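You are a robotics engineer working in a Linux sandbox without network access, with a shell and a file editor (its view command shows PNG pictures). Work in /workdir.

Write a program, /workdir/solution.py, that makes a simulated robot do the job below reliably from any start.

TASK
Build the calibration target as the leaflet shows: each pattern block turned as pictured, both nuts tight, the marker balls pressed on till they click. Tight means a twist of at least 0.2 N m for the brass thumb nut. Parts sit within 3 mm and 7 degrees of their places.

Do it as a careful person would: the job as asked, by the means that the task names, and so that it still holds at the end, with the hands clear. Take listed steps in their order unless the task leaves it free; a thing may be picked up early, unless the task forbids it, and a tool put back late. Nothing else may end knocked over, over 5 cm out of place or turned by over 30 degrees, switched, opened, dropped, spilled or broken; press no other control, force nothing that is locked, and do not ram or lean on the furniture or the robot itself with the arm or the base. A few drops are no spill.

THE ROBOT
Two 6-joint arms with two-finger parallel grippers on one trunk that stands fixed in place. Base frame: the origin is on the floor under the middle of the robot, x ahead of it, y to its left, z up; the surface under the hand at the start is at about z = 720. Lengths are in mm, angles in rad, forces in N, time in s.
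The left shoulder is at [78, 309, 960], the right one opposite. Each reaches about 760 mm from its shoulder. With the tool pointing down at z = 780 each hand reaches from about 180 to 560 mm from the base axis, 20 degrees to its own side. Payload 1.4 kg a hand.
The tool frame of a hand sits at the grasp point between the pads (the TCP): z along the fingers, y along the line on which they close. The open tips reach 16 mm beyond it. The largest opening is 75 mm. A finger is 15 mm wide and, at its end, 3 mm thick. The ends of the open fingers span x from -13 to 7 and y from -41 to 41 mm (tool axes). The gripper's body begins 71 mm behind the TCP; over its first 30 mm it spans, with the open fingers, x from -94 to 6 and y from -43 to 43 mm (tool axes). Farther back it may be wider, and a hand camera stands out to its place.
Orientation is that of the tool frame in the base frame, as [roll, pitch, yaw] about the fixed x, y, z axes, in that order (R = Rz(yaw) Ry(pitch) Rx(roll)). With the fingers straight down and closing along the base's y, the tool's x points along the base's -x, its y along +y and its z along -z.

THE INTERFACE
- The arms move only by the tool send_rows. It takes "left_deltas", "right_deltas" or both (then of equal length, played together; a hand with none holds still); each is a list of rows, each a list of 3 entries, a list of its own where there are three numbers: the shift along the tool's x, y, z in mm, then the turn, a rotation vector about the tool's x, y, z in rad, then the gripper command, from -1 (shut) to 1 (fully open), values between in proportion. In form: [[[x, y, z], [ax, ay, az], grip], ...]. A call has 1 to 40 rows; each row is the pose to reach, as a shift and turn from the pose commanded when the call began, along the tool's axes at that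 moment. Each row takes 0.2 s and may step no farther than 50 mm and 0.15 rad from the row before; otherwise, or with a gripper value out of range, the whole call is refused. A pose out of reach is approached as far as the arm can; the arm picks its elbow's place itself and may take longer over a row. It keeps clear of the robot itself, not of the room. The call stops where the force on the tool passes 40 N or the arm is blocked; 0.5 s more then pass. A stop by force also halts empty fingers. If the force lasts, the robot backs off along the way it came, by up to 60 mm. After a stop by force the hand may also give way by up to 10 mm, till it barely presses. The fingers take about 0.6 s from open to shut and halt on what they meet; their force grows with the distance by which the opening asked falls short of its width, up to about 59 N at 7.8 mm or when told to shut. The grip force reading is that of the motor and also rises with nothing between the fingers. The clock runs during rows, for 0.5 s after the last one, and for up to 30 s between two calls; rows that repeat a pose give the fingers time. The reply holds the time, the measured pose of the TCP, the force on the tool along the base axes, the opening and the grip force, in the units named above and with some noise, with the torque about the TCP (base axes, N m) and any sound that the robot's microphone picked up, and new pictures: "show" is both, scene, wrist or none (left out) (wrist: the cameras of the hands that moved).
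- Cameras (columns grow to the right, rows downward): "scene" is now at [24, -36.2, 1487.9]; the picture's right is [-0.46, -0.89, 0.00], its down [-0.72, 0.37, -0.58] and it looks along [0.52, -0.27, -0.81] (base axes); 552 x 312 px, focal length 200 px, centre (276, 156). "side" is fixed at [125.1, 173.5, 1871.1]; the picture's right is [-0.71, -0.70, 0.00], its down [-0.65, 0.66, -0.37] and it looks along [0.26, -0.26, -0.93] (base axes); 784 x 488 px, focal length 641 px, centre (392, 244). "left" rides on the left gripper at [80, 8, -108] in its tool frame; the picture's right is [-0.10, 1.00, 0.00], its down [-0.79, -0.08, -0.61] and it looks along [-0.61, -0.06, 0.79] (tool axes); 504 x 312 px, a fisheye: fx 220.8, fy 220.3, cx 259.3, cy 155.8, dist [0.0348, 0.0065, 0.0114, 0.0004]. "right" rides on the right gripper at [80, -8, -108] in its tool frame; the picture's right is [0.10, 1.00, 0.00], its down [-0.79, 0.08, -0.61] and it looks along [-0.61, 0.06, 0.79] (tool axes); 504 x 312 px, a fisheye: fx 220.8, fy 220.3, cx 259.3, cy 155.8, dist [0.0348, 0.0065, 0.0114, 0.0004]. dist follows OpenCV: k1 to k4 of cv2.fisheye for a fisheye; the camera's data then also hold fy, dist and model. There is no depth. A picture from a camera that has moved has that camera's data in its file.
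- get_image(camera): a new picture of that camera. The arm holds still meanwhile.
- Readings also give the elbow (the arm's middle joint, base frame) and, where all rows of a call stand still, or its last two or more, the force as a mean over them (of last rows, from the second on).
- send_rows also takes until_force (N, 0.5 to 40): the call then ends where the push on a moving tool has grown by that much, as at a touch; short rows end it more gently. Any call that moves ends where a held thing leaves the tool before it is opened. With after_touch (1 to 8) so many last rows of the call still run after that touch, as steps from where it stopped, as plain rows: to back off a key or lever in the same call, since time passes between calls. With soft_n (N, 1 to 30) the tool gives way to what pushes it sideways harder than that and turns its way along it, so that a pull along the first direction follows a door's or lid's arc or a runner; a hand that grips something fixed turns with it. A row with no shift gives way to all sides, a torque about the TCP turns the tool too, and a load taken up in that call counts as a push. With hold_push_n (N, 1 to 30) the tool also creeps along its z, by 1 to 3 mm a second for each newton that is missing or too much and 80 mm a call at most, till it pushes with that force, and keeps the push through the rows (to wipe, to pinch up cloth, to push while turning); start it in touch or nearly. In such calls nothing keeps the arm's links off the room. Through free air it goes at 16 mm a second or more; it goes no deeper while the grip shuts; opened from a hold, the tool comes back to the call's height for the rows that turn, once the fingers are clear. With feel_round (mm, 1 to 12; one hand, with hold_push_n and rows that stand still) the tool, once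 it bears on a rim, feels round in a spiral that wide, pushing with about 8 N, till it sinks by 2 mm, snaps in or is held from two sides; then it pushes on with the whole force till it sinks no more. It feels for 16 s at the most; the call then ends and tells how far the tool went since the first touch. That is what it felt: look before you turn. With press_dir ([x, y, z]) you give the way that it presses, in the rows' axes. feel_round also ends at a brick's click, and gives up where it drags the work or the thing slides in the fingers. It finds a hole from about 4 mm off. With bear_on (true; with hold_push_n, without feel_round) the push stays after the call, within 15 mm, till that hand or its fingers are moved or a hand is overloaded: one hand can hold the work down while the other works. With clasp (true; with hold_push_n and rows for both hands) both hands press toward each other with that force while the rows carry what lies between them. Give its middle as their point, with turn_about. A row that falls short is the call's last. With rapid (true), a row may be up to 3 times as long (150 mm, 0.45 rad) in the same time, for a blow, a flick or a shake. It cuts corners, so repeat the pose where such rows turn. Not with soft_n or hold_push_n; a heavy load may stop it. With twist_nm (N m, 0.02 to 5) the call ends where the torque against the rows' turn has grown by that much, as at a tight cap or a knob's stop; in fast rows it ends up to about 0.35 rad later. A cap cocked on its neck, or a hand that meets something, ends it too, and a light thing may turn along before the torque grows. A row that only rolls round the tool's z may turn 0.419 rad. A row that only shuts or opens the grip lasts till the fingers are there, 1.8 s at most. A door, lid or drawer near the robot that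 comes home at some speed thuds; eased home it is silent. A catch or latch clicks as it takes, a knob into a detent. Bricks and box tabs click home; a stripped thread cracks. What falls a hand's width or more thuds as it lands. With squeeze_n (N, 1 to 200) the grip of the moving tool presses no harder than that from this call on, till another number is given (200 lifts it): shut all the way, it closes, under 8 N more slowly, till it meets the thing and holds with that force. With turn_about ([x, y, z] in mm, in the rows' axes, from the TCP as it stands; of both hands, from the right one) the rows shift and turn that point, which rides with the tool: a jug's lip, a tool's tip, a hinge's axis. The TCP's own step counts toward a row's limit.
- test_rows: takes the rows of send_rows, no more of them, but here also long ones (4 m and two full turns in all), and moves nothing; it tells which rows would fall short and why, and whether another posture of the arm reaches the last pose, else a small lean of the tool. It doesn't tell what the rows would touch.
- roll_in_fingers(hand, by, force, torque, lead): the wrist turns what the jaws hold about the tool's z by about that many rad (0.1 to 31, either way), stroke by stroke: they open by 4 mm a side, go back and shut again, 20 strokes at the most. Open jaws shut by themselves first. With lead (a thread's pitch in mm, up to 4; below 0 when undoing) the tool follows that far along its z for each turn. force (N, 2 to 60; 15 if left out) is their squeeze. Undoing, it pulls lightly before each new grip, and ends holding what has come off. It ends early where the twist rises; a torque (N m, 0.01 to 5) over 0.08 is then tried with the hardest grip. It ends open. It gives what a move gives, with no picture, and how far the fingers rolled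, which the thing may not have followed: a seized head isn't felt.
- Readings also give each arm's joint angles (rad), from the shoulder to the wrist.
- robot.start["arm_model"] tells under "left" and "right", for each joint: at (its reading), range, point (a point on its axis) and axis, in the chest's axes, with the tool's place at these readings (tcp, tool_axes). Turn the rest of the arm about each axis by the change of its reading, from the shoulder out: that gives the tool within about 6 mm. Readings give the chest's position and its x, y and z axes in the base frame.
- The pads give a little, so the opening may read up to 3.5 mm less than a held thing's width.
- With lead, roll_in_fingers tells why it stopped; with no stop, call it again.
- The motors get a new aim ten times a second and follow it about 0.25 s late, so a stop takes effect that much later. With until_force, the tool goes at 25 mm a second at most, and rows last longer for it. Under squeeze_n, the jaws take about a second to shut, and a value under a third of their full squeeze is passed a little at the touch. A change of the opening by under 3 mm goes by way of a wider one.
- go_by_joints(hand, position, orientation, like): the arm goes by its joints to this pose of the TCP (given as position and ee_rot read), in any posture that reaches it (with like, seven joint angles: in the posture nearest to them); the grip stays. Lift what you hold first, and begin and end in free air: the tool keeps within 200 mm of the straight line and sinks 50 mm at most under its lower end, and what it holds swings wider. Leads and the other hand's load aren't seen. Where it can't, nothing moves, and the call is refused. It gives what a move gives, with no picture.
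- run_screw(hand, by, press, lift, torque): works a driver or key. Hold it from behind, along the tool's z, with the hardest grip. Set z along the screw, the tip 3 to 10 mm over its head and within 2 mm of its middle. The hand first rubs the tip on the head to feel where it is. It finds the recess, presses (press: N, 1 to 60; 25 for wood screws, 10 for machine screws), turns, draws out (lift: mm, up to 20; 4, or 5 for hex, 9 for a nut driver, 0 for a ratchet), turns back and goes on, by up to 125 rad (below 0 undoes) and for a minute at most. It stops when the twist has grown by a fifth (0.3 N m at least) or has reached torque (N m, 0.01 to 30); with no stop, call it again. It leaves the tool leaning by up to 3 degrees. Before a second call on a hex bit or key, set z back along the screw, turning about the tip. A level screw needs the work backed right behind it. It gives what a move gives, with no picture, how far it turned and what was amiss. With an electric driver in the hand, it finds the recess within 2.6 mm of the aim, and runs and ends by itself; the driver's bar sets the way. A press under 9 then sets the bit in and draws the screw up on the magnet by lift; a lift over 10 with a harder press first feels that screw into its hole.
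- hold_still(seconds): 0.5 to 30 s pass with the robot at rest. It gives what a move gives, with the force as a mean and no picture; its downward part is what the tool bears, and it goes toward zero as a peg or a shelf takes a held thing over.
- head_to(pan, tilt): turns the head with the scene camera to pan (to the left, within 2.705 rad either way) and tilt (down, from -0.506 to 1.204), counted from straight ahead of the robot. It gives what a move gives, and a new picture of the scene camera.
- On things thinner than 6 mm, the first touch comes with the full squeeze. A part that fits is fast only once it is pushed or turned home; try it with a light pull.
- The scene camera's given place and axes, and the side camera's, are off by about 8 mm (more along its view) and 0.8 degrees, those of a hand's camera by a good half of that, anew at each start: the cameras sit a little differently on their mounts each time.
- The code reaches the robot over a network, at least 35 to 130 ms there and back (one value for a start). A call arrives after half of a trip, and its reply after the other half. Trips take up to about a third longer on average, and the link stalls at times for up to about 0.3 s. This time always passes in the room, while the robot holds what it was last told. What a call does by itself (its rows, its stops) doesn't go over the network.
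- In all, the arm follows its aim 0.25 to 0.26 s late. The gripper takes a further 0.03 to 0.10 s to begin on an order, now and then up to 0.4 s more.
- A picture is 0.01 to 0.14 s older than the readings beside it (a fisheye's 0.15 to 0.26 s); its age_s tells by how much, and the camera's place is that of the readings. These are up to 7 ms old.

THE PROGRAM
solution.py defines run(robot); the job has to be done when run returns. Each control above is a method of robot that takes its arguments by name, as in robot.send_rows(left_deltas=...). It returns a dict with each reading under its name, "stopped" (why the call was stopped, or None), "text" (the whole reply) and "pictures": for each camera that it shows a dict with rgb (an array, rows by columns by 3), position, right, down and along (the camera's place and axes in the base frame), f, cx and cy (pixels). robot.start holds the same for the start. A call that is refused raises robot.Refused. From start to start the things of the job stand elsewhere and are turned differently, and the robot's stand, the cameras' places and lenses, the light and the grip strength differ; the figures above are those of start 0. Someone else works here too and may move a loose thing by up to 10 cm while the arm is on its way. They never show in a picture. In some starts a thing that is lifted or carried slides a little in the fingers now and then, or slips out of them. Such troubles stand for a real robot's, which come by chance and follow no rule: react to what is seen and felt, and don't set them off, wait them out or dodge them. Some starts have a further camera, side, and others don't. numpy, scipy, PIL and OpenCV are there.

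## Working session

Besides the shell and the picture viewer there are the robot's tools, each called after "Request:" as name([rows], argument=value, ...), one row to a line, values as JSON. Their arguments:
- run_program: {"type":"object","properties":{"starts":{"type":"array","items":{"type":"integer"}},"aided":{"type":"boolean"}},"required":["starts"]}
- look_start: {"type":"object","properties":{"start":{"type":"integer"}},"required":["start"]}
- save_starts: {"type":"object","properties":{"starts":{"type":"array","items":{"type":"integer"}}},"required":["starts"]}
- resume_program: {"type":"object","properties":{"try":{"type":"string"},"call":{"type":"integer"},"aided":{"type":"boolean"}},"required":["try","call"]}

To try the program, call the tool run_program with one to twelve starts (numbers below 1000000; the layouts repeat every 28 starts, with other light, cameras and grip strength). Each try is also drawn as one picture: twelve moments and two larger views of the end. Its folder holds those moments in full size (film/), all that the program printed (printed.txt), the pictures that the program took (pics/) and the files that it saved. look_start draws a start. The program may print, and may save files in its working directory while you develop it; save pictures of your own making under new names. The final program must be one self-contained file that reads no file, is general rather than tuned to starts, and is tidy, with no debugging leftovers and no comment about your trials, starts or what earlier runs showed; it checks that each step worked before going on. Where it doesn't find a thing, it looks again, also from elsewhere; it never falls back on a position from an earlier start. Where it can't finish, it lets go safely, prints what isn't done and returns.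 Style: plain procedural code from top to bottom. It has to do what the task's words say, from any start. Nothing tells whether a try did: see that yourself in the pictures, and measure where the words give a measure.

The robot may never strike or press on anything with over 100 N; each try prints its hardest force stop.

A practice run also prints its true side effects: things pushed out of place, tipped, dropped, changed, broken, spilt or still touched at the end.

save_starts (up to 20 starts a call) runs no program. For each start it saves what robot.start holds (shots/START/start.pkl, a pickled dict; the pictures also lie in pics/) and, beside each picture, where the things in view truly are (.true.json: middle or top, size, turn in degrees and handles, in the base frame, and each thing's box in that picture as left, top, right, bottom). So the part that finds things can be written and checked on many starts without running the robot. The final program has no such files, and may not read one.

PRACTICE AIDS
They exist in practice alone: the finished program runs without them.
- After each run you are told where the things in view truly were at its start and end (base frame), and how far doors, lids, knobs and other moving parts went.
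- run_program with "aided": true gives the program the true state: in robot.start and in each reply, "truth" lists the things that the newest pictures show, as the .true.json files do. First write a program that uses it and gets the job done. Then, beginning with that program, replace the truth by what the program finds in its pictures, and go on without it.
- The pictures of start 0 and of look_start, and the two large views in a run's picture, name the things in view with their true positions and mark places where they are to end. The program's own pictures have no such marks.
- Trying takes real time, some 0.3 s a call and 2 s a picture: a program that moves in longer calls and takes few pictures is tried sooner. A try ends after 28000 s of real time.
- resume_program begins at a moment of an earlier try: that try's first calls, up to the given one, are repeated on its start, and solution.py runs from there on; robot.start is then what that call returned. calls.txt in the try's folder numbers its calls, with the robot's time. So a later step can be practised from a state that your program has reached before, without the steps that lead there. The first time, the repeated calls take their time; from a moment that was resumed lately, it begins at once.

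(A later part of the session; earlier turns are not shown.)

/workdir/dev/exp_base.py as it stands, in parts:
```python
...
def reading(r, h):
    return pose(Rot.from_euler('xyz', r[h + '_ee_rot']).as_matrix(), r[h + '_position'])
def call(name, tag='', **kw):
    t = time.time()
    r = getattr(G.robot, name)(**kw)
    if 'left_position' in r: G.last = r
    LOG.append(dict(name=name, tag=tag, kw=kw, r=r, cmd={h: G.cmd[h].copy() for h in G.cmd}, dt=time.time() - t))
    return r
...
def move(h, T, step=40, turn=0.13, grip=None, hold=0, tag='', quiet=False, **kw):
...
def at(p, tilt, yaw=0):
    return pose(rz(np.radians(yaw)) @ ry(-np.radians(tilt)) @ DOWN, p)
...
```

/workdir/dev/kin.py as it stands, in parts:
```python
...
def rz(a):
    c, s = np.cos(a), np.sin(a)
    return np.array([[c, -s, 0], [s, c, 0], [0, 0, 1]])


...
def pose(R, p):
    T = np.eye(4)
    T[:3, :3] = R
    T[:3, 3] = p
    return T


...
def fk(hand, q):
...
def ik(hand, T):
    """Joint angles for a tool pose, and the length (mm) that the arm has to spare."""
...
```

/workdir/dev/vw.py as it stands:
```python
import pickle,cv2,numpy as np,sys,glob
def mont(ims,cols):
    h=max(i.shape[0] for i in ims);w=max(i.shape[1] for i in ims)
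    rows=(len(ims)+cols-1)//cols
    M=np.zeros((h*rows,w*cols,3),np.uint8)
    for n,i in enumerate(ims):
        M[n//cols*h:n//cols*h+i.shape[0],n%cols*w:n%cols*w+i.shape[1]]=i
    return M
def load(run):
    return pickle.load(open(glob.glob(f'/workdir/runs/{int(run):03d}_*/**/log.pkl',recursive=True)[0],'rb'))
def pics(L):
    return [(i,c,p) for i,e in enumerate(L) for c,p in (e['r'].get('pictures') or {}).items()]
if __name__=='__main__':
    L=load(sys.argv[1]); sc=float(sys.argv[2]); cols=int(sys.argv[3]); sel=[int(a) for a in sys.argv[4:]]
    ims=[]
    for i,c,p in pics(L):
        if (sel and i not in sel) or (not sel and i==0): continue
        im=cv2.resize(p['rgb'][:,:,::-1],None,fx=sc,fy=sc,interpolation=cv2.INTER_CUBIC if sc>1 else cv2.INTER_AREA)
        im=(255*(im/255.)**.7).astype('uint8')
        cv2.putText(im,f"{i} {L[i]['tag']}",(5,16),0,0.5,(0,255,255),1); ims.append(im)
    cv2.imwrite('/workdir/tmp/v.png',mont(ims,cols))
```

View /workdir/tmp/v.png

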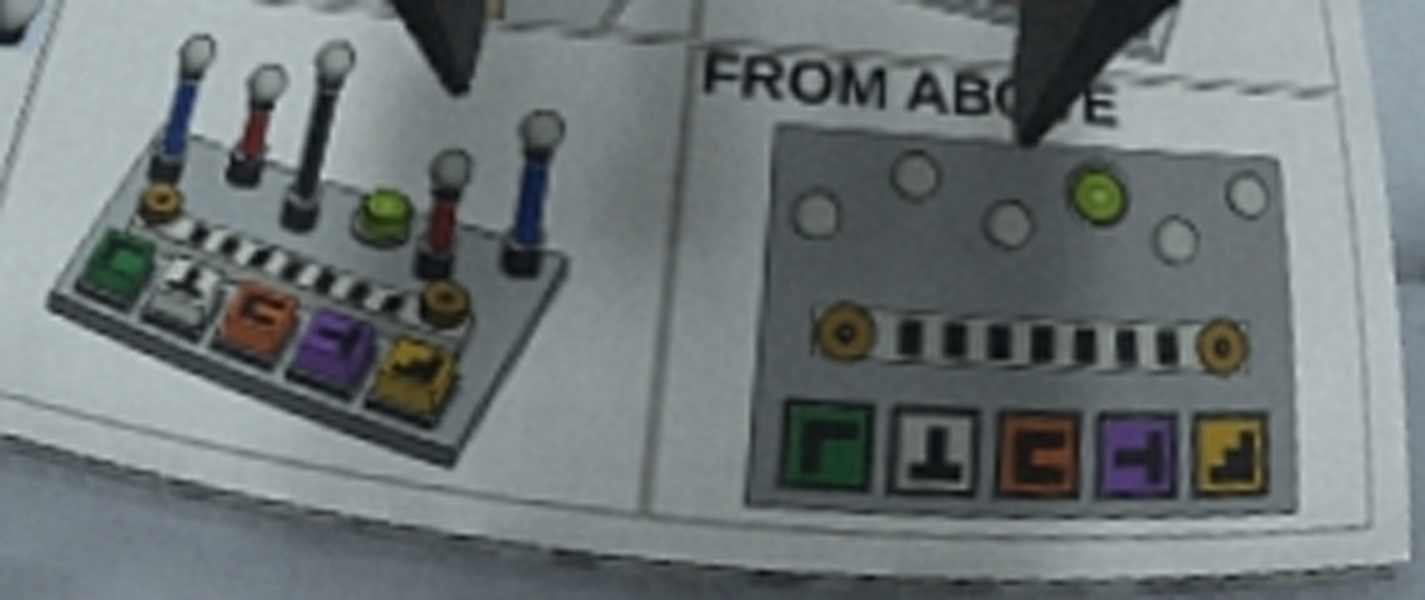

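View /workdir/runs/005_start0/film.png

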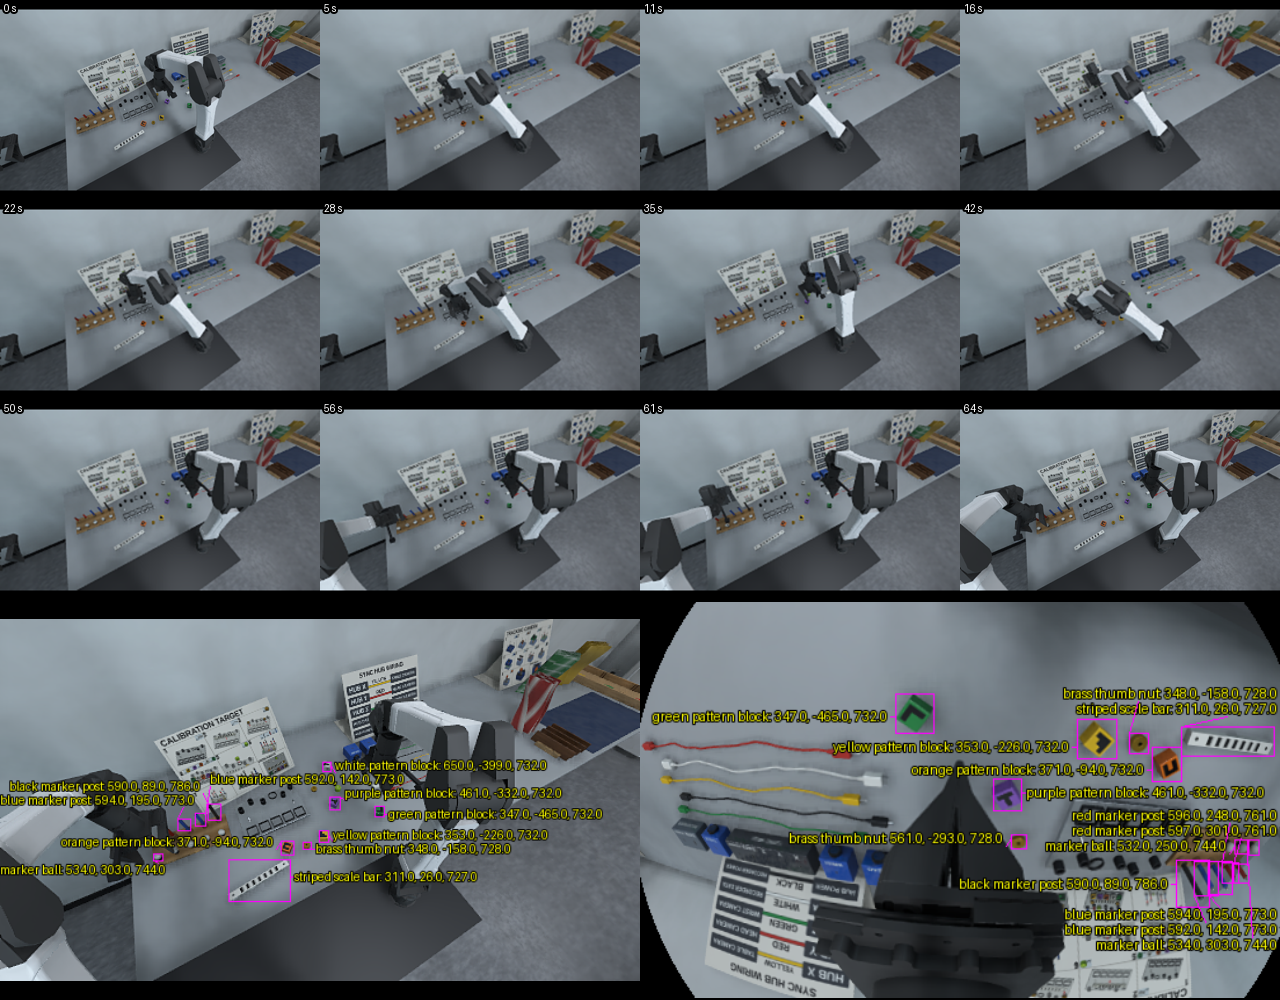

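```bash
cd /workdir
cat > dev/e1.py <<'E'
def main():
    h='right'
    move(h,at([400,-150,900],0,0))
    T0=at([510,-108,805],10,10)
    move(h,T0,hold=1,show='wrist')
    q0,_=ik(h,T0)
    for j in range(6):
        a=[.004,.004,.004,.006,.006,.008][j]
        for k in list(range(1,9))+list(range(7,-9,-1))+list(range(-7,1)):
            q=q0.copy(); q[j]+=a*k
            move(h,fk(h,q),show='wrist',quiet=True,tag=f'j{j}')
    move(h,at([460,-30,830],10,20),grip=-1)
    move(h,at([460,-30,770],10,20))
    move(h,at([460,-30,741],10,20),step=5,show='wrist')
    for k in range(1,12):
        move(h,at([460+5*k,-30+2*k,741],10,20),step=5,show='wrist',tag='push')
    move(h,at([460,-30,745],10,20),step=10,show='wrist')
    move(h,at([430,-30,830],10,20),show='wrist')
    move(h,at([300,-400,950],0,0))
    call('get_image',camera='side')
E
cat dev/kin.py dev/exp_base.py dev/e1.py > solution.py
```

```text
(no output)
```

Request:
run_program(starts=[0])

```text
start 0: the program ran to its end; ended at 178 s after 212 calls; force stops 0; side effects: none; picture: runs/007_start0/film.png
truly, at the start (base frame, mm): green pattern block middle [347.0, -465.0, 732.0], turned 56.0 degrees; white pattern block middle [650.0, -399.0, 732.0], turned 141.0 degrees; orange pattern block middle [371.0, -94.0, 732.0], turned -137.0 degrees; purple pattern block middle [461.0, -332.0, 732.0], turned -144.0 degrees; yellow pattern block middle [353.0, -226.0, 732.0], turned 154.0 degrees; striped scale bar middle [311.0, 26.0, 727.0], turned 96.0 degrees; round bubble level middle [518.0, -382.0, 729.0], turned 163.0 degrees; blue marker post middle [594.0, 195.0, 773.0], turned -2.0 degrees; red marker post middle [597.0, 301.0, 761.0], turned -2.0 degrees; black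 marker post middle [590.0, 89.0, 786.0], turned -2.0 degrees; red marker post middle [596.0, 248.0, 761.0], turned -2.0 degrees; blue marker post middle [592.0, 142.0, 773.0], turned -2.0 degrees; brass thumb nut middle [348.0, -158.0, 728.0], turned -36.0 degrees; brass thumb nut middle [561.0, -293.0, 728.0], turned -4.0 degrees; marker ball middle [534.0, 303.0, 744.0], turned -2.0 degrees; marker ball middle [532.0, 250.0, 744.0], turned -2.0 degrees
truly, at the end (base frame, mm): green pattern block middle [347.0, -465.0, 732.0], turned 56.0 degrees; white pattern block middle [650.0, -399.0, 732.0], turned 141.0 degrees; orange pattern block middle [371.0, -94.0, 732.0], turned -137.0 degrees; purple pattern block middle [461.0, -332.0, 732.0], turned -144.0 degrees; yellow pattern block middle [353.0, -226.0, 732.0], turned 154.0 degrees; striped scale bar middle [311.0, 26.0, 727.0], turned 96.0 degrees; round bubble level middle [518.0, -382.0, 729.0], turned 163.0 degrees; blue marker post middle [594.0, 195.0, 773.0], turned -2.0 degrees; red marker post middle [597.0, 301.0, 761.0], turned -2.0 degrees; black marker post middle [590.0, 89.0, 786.0], turned -2.0 degrees; red marker post middle [596.0, 248.0, 761.0], turned -2.0 degrees; blue marker post middle [592.0, 142.0, 773.0], turned -2.0 degrees; brass thumb nut middle [348.0, -158.0, 728.0], turned -36.0 degrees; brass thumb nut middle [561.0, -293.0, 728.0], turned -4.0 degrees; marker ball middle [534.0, 303.0, 744.0], turned -2.0 degrees; marker ball middle [532.0, 250.0, 744.0], turned -2.0 degrees
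 right t 1.2 cmd [ 400. -150.  900.] err [0.1 1.1 3.5] [ 0.44  0.11 -0.03] F [-4.9, -2.3, -1.6] gap 74.9 None
 right t 2.9 cmd [ 510. -108.  805.] err [1.7 0.4 3.1] [ 0.65 -0.26 -0.4 ] F [-1.8, -2.0, -0.6] gap 74.9 None
 right t 158.2 cmd [460. -30. 830.] err [-1.6 -2.2 -7.4] [-0.43  0.91  0.07] F [-0.4, -1.5, -1.2] gap 0.0 None
 right t 159.2 cmd [460. -30. 770.] err [2.8 1.9 9.5] [ 0.59 -0.54  0.16] F [0.7, 0.1, 2.2] gap 0.0 None
 right t 161.0 cmd [460. -30. 741.] err [ 3.5  2.3 18.3] [ 0.5  -0.46  0.03] F [0.6, -0.5, 6.8] gap 0.0 None
push right t 162.0 cmd [465. -28. 741.] err [-1.2  0.3 18.2] [ 0.02  0.22 -0.01] F [-5.3, -3.8, 5.6] gap 0.0 None
push right t 163.0 cmd [470. -26. 741.] err [-5.7 -1.8 18.2] [-0.56  1.11  0.06] F [-7.7, -4.2, 6.1] gap 0.0 None
push right t 163.9 cmd [475. -24. 741.] err [-9.9 -4.  18.3] [-1.11  1.95 -0.09] F [-6.3, -3.7, 5.9] gap 0.0 None
push right t 164.9 cmd [480. -22. 741.] err [-14.5  -5.9  18.3] [-1.69  2.89 -0.  ] F [-7.5, -4.6, 6.0] gap 0.0 None
push right t 165.9 cmd [485. -20. 741.] err [-19.   -7.7  18.2] [-2.28  3.96  0.21] F [-8.6, -5.0, 6.3] gap 0.0 None
push right t 166.9 cmd [490. -18. 741.] err [-22.3  -8.8  18.3] [-2.77  4.63  0.36] F [-9.4, -5.5, 7.0] gap 0.0 None
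push right t 167.9 cmd [495. -16. 741.] err [-25.4 -10.1  18.6] [-2.92  5.18  0.49] F [-8.8, -4.6, 7.8] gap 0.0 None
push right t 168.9 cmd [500. -14. 741.] err [-13.1  -1.6  10.2] [-1.13  2.48  0.51] F [-6.5, -3.6, 4.2] gap 0.0 None
push right t 169.9 cmd [505. -12. 741.] err [-15.1  -2.2  10.5] [-1.4   2.87  0.5 ] F [-8.5, -4.1, 4.0] gap 0.0 None
push right t 170.9 cmd [510. -10. 741.] err [-20.1  -4.3  10.8] [-1.78  3.59  0.43] F [-4.6, -0.2, 3.9] gap 0.0 None
push right t 171.7 cmd [515.  -8. 741.] err [-25.1  -6.3  10.8] [-1.78  3.59  0.43] F [-4.6, -1.2, 4.1] gap 0.0 None
 right t 173.5 cmd [460. -30. 745.] err [14.8  9.4  6.9] [ 3.03 -3.87 -0.15] F [7.4, 4.6, -0.5] gap 0.0 None
 right t 174.7 cmd [430. -30. 830.] err [-3.8 -2.8 -4.7] [-0.02  0.33 -0.01] F [3.2, 1.7, -1.0] gap 0.0 None
 right t 177.4 cmd [ 300. -400.  950.] err [-6.3 -0.2 -7. ] [ 0.21  0.63 -0.09] F [-3.2, 1.4, -2.1] gap 0.0 None
```

```bash
cd /workdir; cat > dev/vis.py <<'E'
import cv2

COLOURS = {
    "table": (125, 128, 130), "plate": (125, 128, 130), "black": (28, 28, 30), "steel": (190, 190, 195),
    "white": (190, 192, 192), "green": (25, 110, 60), "orange": (185, 90, 30), "purple": (115, 70, 165),
    "yellow": (175, 145, 25), "brass": (140, 105, 30), "lime": (125, 165, 35), "wood": (150, 110, 65),
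    "red": (140, 30, 30), "blue": (30, 65, 145), "pearl": (175, 177, 177),
}
NAMES = list(COLOURS)
PALETTE = np.array([COLOURS[n] for n in NAMES], float)


def inv(T):
    return pose(T[:3, :3].T, -T[:3, :3].T @ T[:3, 3])


def apply(T, P):
    return np.asarray(P, float) @ T[:3, :3].T + T[:3, 3]


def twist(v):
    return pose(Rot.from_rotvec(v[3:]).as_matrix(), v[:3])


def untwist(T):
    return np.r_[T[:3, 3], Rot.from_matrix(T[:3, :3]).as_rotvec()]


def given_pose(pic):
    return pose(Rot.from_matrix(np.array([pic["right"], pic["down"], pic["along"]]).T).as_matrix(), pic["position"])


def project(pic, P):
    """Pixels of points that are given in the camera's frame."""
    x, y, z = P[..., 0], P[..., 1], P[..., 2]
    if "dist" in pic:
        r = np.maximum(np.hypot(x, y), 1e-9)
        a = np.minimum(np.arctan2(r, z), 1.5)
        k, b = pic["dist"], a * a
        s = a * (1 + b * (k[0] + b * (k[1] + b * (k[2] + b * k[3])))) / r
    else:
        s = 1 / np.maximum(z, 1e-3)
    return np.stack([pic["cx"] + pic["f"] * x * s, pic["cy"] + pic.get("fy", pic["f"]) * y * s], -1) - PIXEL_SHIFT


def rays(pic, uv):
    """Unit rays through pixels, in the camera's frame."""
    uv = np.asarray(uv, float) + PIXEL_SHIFT
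    x, y = (uv[..., 0] - pic["cx"]) / pic["f"], (uv[..., 1] - pic["cy"]) / pic.get("fy", pic["f"])
    r = np.maximum(np.hypot(x, y), 1e-9)
    if "dist" in pic:
        k, g = pic["dist"], np.linspace(0, 1.5, 600)
        a = np.interp(r, g * (1 + k[0] * g ** 2 + k[1] * g ** 4 + k[2] * g ** 6 + k[3] * g ** 8), g)
    else:
        a = np.arctan(r)
    return np.stack([x / r * np.sin(a), y / r * np.sin(a), np.cos(a)], -1)

PIXEL_SHIFT = 0.0


def sample(image, uv):
    shape = uv.shape[:-1]
    flat = uv.reshape(-1, 2).astype(np.float32)
    n = len(flat)
    flat = np.concatenate([flat, np.zeros((-n % 512 + 512, 2), np.float32)]).reshape(-1, 512, 2)
    out = cv2.remap(image, flat, None, cv2.INTER_LINEAR, borderMode=cv2.BORDER_REPLICATE)
    return out.reshape((-1,) + image.shape[2:])[:n].reshape(shape + image.shape[2:])


def box(colour, x, y, z0, z1, dx, dy):
    return ("box", NAMES.index(colour), np.array([x, y, (z0 + z1) / 2]), np.array([dx, dy, z1 - z0]) / 2)


def tube(colour, x, y, z0, z1, outer, inner=0.0):
    return ("tube", NAMES.index(colour), np.array([x, y, (z0 + z1) / 2]), np.array([outer, inner, z1 - z0]) / 2)


def ball(colour, x, y, z, diameter):
    return ("ball", NAMES.index(colour), np.array([x, y, z], float), np.full(3, diameter / 2))


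def hit(shape, eye, d):
    """Distance along each ray to a shape; inf for a miss."""
    kind, _, centre, h = shape
    o = eye - centre
    d = np.where(np.abs(d) < 1e-9, 1e-9, d)
    if kind == "ball":
        b = d @ o
        q = b * b - o @ o + h[0] ** 2
        return np.where((q > 0) & (b < 0), -b - np.sqrt(np.abs(q)), np.inf)
    if kind == "box":
        middle, half = -o / d, h / np.abs(d)
        near, far = (middle - half).max(1), (middle + half).min(1)
        return np.where((near < far) & (near > 0), near, np.inf)
    a = d[:, 0] ** 2 + d[:, 1] ** 2
    middle = -(d[:, :2] @ o[:2]) / a
    q = middle ** 2 - (o[:2] @ o[:2] - h[0] ** 2) / a
    near = np.maximum(middle - np.sqrt(np.abs(q)), -o[2] / d[:, 2] - h[2] / np.abs(d[:, 2]))
    far = np.minimum(middle + np.sqrt(np.abs(q)), -o[2] / d[:, 2] + h[2] / np.abs(d[:, 2]))
    bore = np.sqrt(np.maximum(q - (h[0] ** 2 - h[1] ** 2) / a, 0))
    near = np.where(np.abs(near - middle) < bore, middle + bore, near)
    return np.where((q > 0) & (near < far) & (near > 0), near, np.inf)


def cast(bodies, d):
    """Distance, colour and body that each ray meets first. Bodies are (pose in the camera's frame, shapes)."""
    depth, colour, owner = np.full(len(d), np.inf), np.zeros(len(d), int), np.full(len(d), -1)
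    for n, (T, shapes) in enumerate(bodies):
        eye, local = inv(T)[:3, 3], d @ T[:3, :3]
        for shape in shapes:
            to = shape[2] - eye
            near = np.flatnonzero(local @ to > np.sqrt(max(to @ to - shape[3] @ shape[3], 0)) - 1e-6) \
                if to @ to > shape[3] @ shape[3] else np.arange(len(d))
            if len(near):
                t = hit(shape, eye, local[near])
                first = t < depth[near]
                depth[near[first]], colour[near[first]], owner[near[first]] = t[first], shape[1], n
    return depth, colour, owner


def shape_edges(shape, eye, focal):
    """Points about two pixels apart along a shape's edges and outlines, with their tangents."""
    kind, _, centre, h = shape
    o = eye - centre
    step = 2.0 * np.linalg.norm(o) / focal
    X, Y, Z = np.eye(3)
    lines, circles = [], []
    if kind == "box":
        for i, j, k in ((0, 1, 2), (1, 2, 0), (2, 0, 1)):
            e = np.eye(3)
            lines += [(e[j] * h[j] * a + e[k] * h[k] * b, e[i], h[i]) for a in (-1, 1) for b in (-1, 1)
                      if h[2] > 0.5 or (e[j] * a + e[k] * b)[2] > 0]
    elif kind == "tube":
        circles = [(Z * z, X, Y, r) for z in (-h[2], h[2]) for r in h[:2] if r > 0]
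        spread = np.arccos(min(1.0, h[0] / max(np.hypot(o[0], o[1]), 1e-6)))
        lines = [(rz(np.arctan2(o[1], o[0]) + s * spread) @ X * h[0], Z, h[2]) for s in (-1, 1)]
    else:
        u = np.cross(o, [0.01, 0.02, 1.0])
        v = np.cross(o, u)
        share = h[0] ** 2 / (o @ o)
        circles = [(o * share, u / np.linalg.norm(u), v / np.linalg.norm(v), h[0] * np.sqrt(max(1 - share, 0)))]
    points, tangents = [], []
    for middle, along, half in lines:
        n = int(2 * half / step)
        points.append(middle + np.outer((np.arange(n) - (n - 1) / 2) * step, along))
        tangents.append(np.tile(along, (n, 1)))
    for middle, u, v, r in circles:
        a = np.linspace(0, 2 * np.pi, max(8, int(2 * np.pi * r / step)), endpoint=False)[:, None]
        points.append(middle + r * (np.cos(a) * u + np.sin(a) * v))
        tangents.append(np.cos(a) * v - np.sin(a) * u)
    return centre + np.concatenate(points), np.concatenate(tangents)


def visible_edges(pic, bodies, which):
    """The edge points of one body that show in the picture: places, image normals and the colours on both sides."""
    T, shapes = bodies[which]
    parts = [shape_edges(s, inv(T)[:3, 3], pic["f"]) for s in shapes]
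    P, tangent = np.concatenate([p for p, _ in parts]), np.concatenate([t for _, t in parts])
    index = np.concatenate([np.full(len(p), n) for n, (p, _) in enumerate(parts)])
    uv = project(pic, apply(T, P))
    keep = sample(pic["free"], uv) > 0.99
    P, tangent, uv, index = P[keep], tangent[keep], uv[keep], index[keep]
    along = project(pic, apply(T, P + 0.05 * tangent)) - uv
    normal = along[:, ::-1] * [1, -1] / np.maximum(np.linalg.norm(along, axis=1, keepdims=True), 1e-9)
    probes = uv + np.array([-1.6, -0.15, 0.15, 1.6])[:, None, None] * normal
    depth, colour, _ = (a.reshape(4, -1) for a in cast(bodies, rays(pic, probes.reshape(-1, 2))))
    keep = (colour[0] == colour[1]) & (colour[2] == colour[3]) & (np.maximum(colour[1], colour[2]) > 1) \
        & (colour[1] != colour[2]) & (depth[1:3].min(0) > np.linalg.norm(apply(T, P), axis=1) - 3)
    return dict(P=P[keep], normal=normal[keep], behind=colour[1, keep], ahead=colour[2, keep], shape=index[keep])


def find_edges(pic, uv, edges, reach):
    """Offset along each normal to the best matching colour step, and how far that step can be trusted."""
    t = np.arange(-reach - 1.0, reach + 1.01, 0.5)
    profile = sample(pic["image"], uv[:, None] + t[:, None] * edges["normal"][:, None])
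    change = PALETTE[edges["ahead"]] - PALETTE[edges["behind"]]
    axis = change - 0.75 * change.mean(1, keepdims=True)
    level = np.einsum("ntc,nc->nt", profile, axis / np.sum(axis * change, 1, keepdims=True))
    slope = level[:, 4:] - level[:, :-4] + level[:, 3:-1] - level[:, 1:-3]
    t = t[2:-2]
    peak = (slope[:, 1:-1] >= slope[:, :-2]) & (slope[:, 1:-1] > slope[:, 2:])
    score = np.where(peak, slope[:, 1:-1], 0) * (1 - 0.5 * (t[1:-1] / reach) ** 2)
    k, n = score.argmax(1) + 1, np.arange(len(uv))
    a, b, c = slope[n, k - 1], slope[n, k], slope[n, k + 1]
    offset = t[k] + 0.25 * np.clip((a - c) / np.minimum(a - 2 * b + c, -1e-9), -1, 1)
    return offset, np.where(score.max(1) > 0, np.clip((b - 0.15) / 0.35, 0, 1), 0)


def edge_jacobian(pic, T, edges):
    """Pixels of the edge points, and their motion along the normals for a small twist in the body's frame."""
    Q = apply(T, edges["P"])
    uv = project(pic, Q)
    g = np.stack([np.sum((project(pic, Q + 0.01 * T[:3, k]) - uv) * edges["normal"], 1) for k in range(3)], 1) / 0.01
    return uv, np.c_[g, np.cross(edges["P"], g)]


def fit_body(pic, bodies, which, spread, reaches=(8, 5, 3, 2, 2), prior=None):
    """Fits one body's pose to the picture's edges; spread is the covariance of the prior pose, in the body's frame."""
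    bodies = list(bodies)
    T, shapes = bodies[which]
    prior = T if prior is None else prior
    stiff = np.linalg.inv(spread)
    for reach in reaches:
        bodies[which] = (T, shapes)
        edges = visible_edges(pic, bodies, which)
        if len(edges["P"]) < 6:
            return dict(T=T, info=np.zeros((6, 6)), share=0.0, count=0, rms=9.0)
        uv, J = edge_jacobian(pic, T, edges)
        offset, trust = find_edges(pic, uv, edges, reach)
        back, step = untwist(inv(T) @ prior), np.zeros(6)
        for scale in (reach, reach / 2, reach / 3, reach / 4):
            w = trust / (1 + ((offset - J @ step) / scale) ** 2) ** 2 / (0.3 * reach) ** 2
            info = J.T @ (J * w[:, None])
            step = np.linalg.solve(info + stiff, J.T @ (w * offset) + stiff @ back)
        T = T @ twist(step)
    miss = offset - J @ step
    good = (trust > 0.3) & (np.abs(miss) < 0.8)
    return dict(T=T, info=info, share=good.mean(), count=int(good.sum()), rms=np.sqrt(np.mean(miss[good] ** 2)) if good.any() else 9.0,
                edges=edges, good=good, miss=miss, uv=uv + offset[:, None] * edges["normal"])
E
cat > dev/m0.py <<'E'
exec(open('/workdir/dev/kin.py').read()); exec(open('/workdir/dev/vis.py').read())
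import sys; sys.path.insert(0,'/workdir/dev')
from vw import load,mont,pics
np.set_printoptions(precision=2,suppress=True,linewidth=200)
def reading(r, h):
    return pose(Rot.from_euler('xyz', r[h + '_ee_rot']).as_matrix(), r[h + '_position'])
def prep0(p,hand='right'):
    p=dict(p); im=p['rgb'].astype('f')
    free=np.zeros(im.shape[:2],'f')
    if 'dist' in p:
        cv2.circle(free,(259,156),262,1,-1)
        poly=np.array([[198,108],[205,130],[198,205],[290,225],[295,140],[308,118],[330,150],[395,220],[350,311],[130,311],[85,215],[170,140]])
        if hand=='left': poly[:,0]=512-poly[:,0]
        cv2.fillPoly(free,[poly],0)
    else: free[:]=1
    free[:3]=free[-3:]=0; free[:,:3]=free[:,-3:]=0
    p['free']=free
    p['image']=cv2.GaussianBlur(im*(PALETTE[0]/np.median(im[free>0],0)).astype('f'),(0,0),0.6)
    return p
def overlay(p,bodies,sc=2,which=None):
    im=cv2.resize(np.clip(p['image'][:,:,::-1]*1.2,0,255).astype('uint8'),None,fx=sc,fy=sc,interpolation=cv2.INTER_CUBIC)
    for n in (range(len(bodies)) if which is None else which):
        e=visible_edges(p,bodies,n)
        for u,v in (project(p,apply(bodies[n][0],e['P']))+.5)*sc-.5:
            cv2.circle(im,(int(round(u)),int(round(v))),0 if sc<3 else 1,(0,0,255),-1)
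    return im
def coarse(p,bodies,which,R=45):
    T,sh=bodies[which]; e=visible_edges(p,bodies,which)
    g=cv2.GaussianBlur(np.minimum(p['image'].max(2),110),(0,0),1.5)
    sg=np.sign(PALETTE[e['ahead']].max(1)-PALETTE[e['behind']].max(1))
    Q=apply(T,e['P']); out=[]
    for a in np.arange(-R,R+1,3)/220:
      for b in np.arange(-R,R+1,3)/220:
        for c in [-.04,0,.04]:
            D=twist(np.array([0,0,0,a,b,c])); uv=project(p,apply(D,Q[::3]))
            out.append((np.mean(sg[::3]*(sample(g,uv+2*e['normal'][::3])-sample(g,uv-2*e['normal'][::3]))),a,b,c))
    out.sort(reverse=True)
    return [twist(np.r_[0,0,0,o[1:]])@T for o in out[:6]]
def plate_shapes(v):
    s=[box('plate',0,0,0,v['th'],170,250)]
    th=v['th']
    for k in range(5):
        y=(2-k)*v['pitch'];x=v['px'];m=(v['po']+v['pi'])/4;w=(v['po']-v['pi'])/2
        s+=[box('black',x+a*m,y,th,th+v['ph'],w,v['po']) for a in (-1,1)]+[box('black',x,y+a*m,th,th+v['ph'],v['pi'],w) for a in (-1,1)]
    for k in range(5): s.append(tube('black',v[f'sx{k}'],v[f'sy{k}'],th,th+v['sh'],v['so'],12.8))
    s.append(tube('black',v['rx'],v['ry'],th,th+v['rh'],v['ro'],v['ri']))
    return s
V0=dict(th=12,pitch=46,px=-58,po=40,pi=33.5,ph=7,sh=22,so=20,rx=62,ry=-30,rh=6,ro=33,ri=27,sx0=45,sy0=102,sx1=66,sy1=58,sx2=45,sy2=12,sx3=42,sy3=-70,sx4=66,sy4=-106)
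E
cat > dev/t.py <<'E'
exec(open('/workdir/dev/m0.py').read())
H=cv2.getPerspectiveTransform(np.float32([[777,122],[1280,158],[1298,512],[745,505]]),np.float32([[85,125],[85,-125],[-85,-125],[-85,125]]))
L=load(5)
p=L[12]['r']['pictures']['right']
def und(uv):
    uv=np.array(uv,float); uv=np.c_[400-(uv[:,0]+.5)/5-.5,150-(uv[:,1]+.5)/5-.5]; r=rays(p,uv); return np.float32(r[:,:2]/r[:,2:])
H=cv2.getPerspectiveTransform(und([[777,122],[1280,158],[1298,512],[745,505]]),np.float32([[85,125],[85,-125],[-85,-125],[-85,125]]))
print(cv2.perspectiveTransform(und([[817,214],[915,175],[1009,224],[1098,196],[1175,239],[1248,194],[846,333],[1222,347],[827,446],[934,451],[1039,453],[1137,454],[1230,454]])[None],H))
sh=plate_shapes(V0); ims=[]
for i in [2,3,4,14]:
    p=prep0(L[i]['r']['pictures']['right'])
    T=inv(given_pose(p))@pose(np.eye(3),[550,-108,720])
    best=max((fit_body(p,[(t,sh)],0,np.diag([20,20,20,.1,.1,.1])**2) for t in coarse(p,[(T,sh)],0)),key=lambda f:f['count'])
    print(i,best['share'],best['count'],best['rms'],untwist(given_pose(p)@best['T']))
    ims.append(overlay(p,[(best['T'],sh)],1.6))
cv2.imwrite('tmp/v.png',mont(ims,2))
E
time python3 dev/t.py
```

```text
[[[  43.55  104.26]
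  [  65.24   60.93]
  [  45.24   16.84]
  [  61.02  -26.39]
  [  42.11  -64.66]
  [  65.77 -105.14]
  [  -8.56   88.33]
  [  -8.38  -86.91]
  [ -57.67   93.12]
  [ -57.38   47.53]
  [ -56.88    1.19]
  [ -56.96  -44.24]
  [ -57.46  -89.98]]]
2 0.8399487836107554 656 0.33970492756863824 [ 539.62 -101.35  713.59    0.03    0.03    0.01]
3 0.8075356415478615 793 0.3578617806807845 [ 541.8  -105.52  712.5     0.03    0.04    0.01]
4 0.6972477064220184 836 0.411283078106786 [ 544.56 -105.83  715.83    0.02    0.03    0.01]
14 0.7969924812030075 530 0.34272646387510436 [546.74 -98.18 714.71   0.04   0.     0.01]
real	0m3.966s
user	0m3.977s
sys	0m0.128s
```

View /workdir/tmp/v.png

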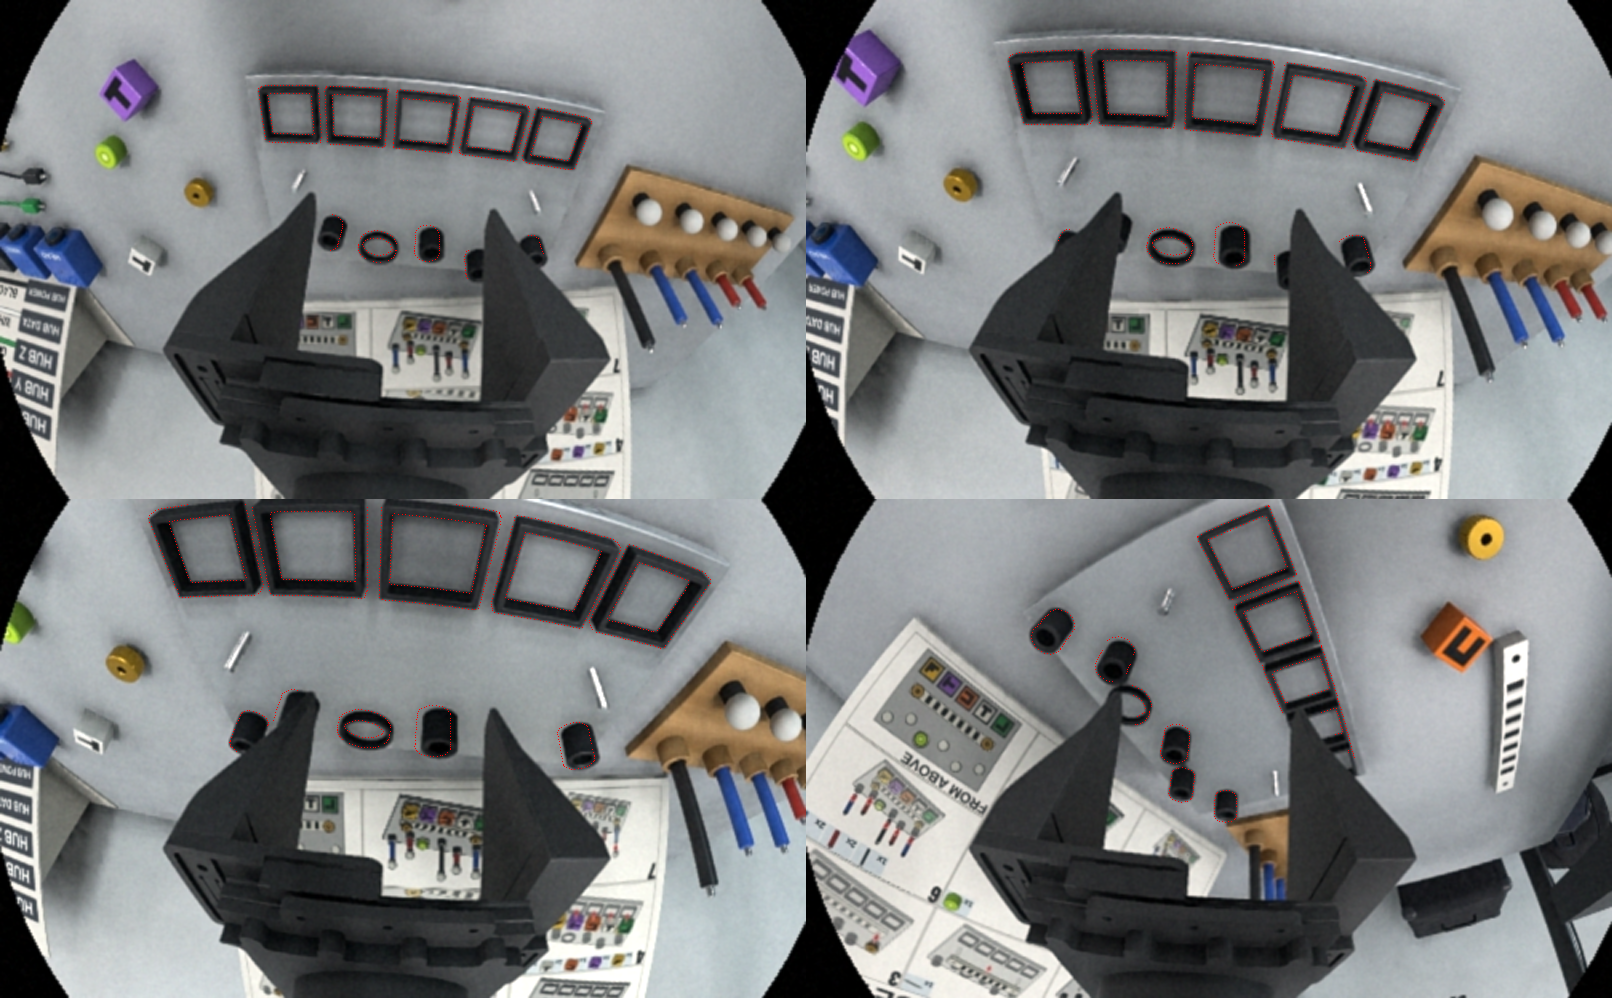

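```bash
cd /workdir; python3 -c "
import sys; sys.path.insert(0,'dev')
from vw import *
L=load(5)
ims=[]
for i,c,u,v,r in [(8,'right',41,43,25),(9,'right',466,25,25),(10,'right',290,55,45),(34,'left',95,35,35),(35,'left',185,30,30),(22,'right',237,84,28),(33,'left',290,85,55),(19,'right',284,42,28),(18,'right',420,75,40),(17,'right',200,60,45)]:
    im=L[i]['r']['pictures'][c]['rgb'][v-r:v+r,u-r:u+r,::-1][::-1,::-1]
    ims.append((255*(cv2.resize(im,(330,330),interpolation=cv2.INTER_CUBIC)/255.)**.65).astype('uint8'))
cv2.imwrite('tmp/v.png',mont(ims,5))
"
```

```text
(no output)
```

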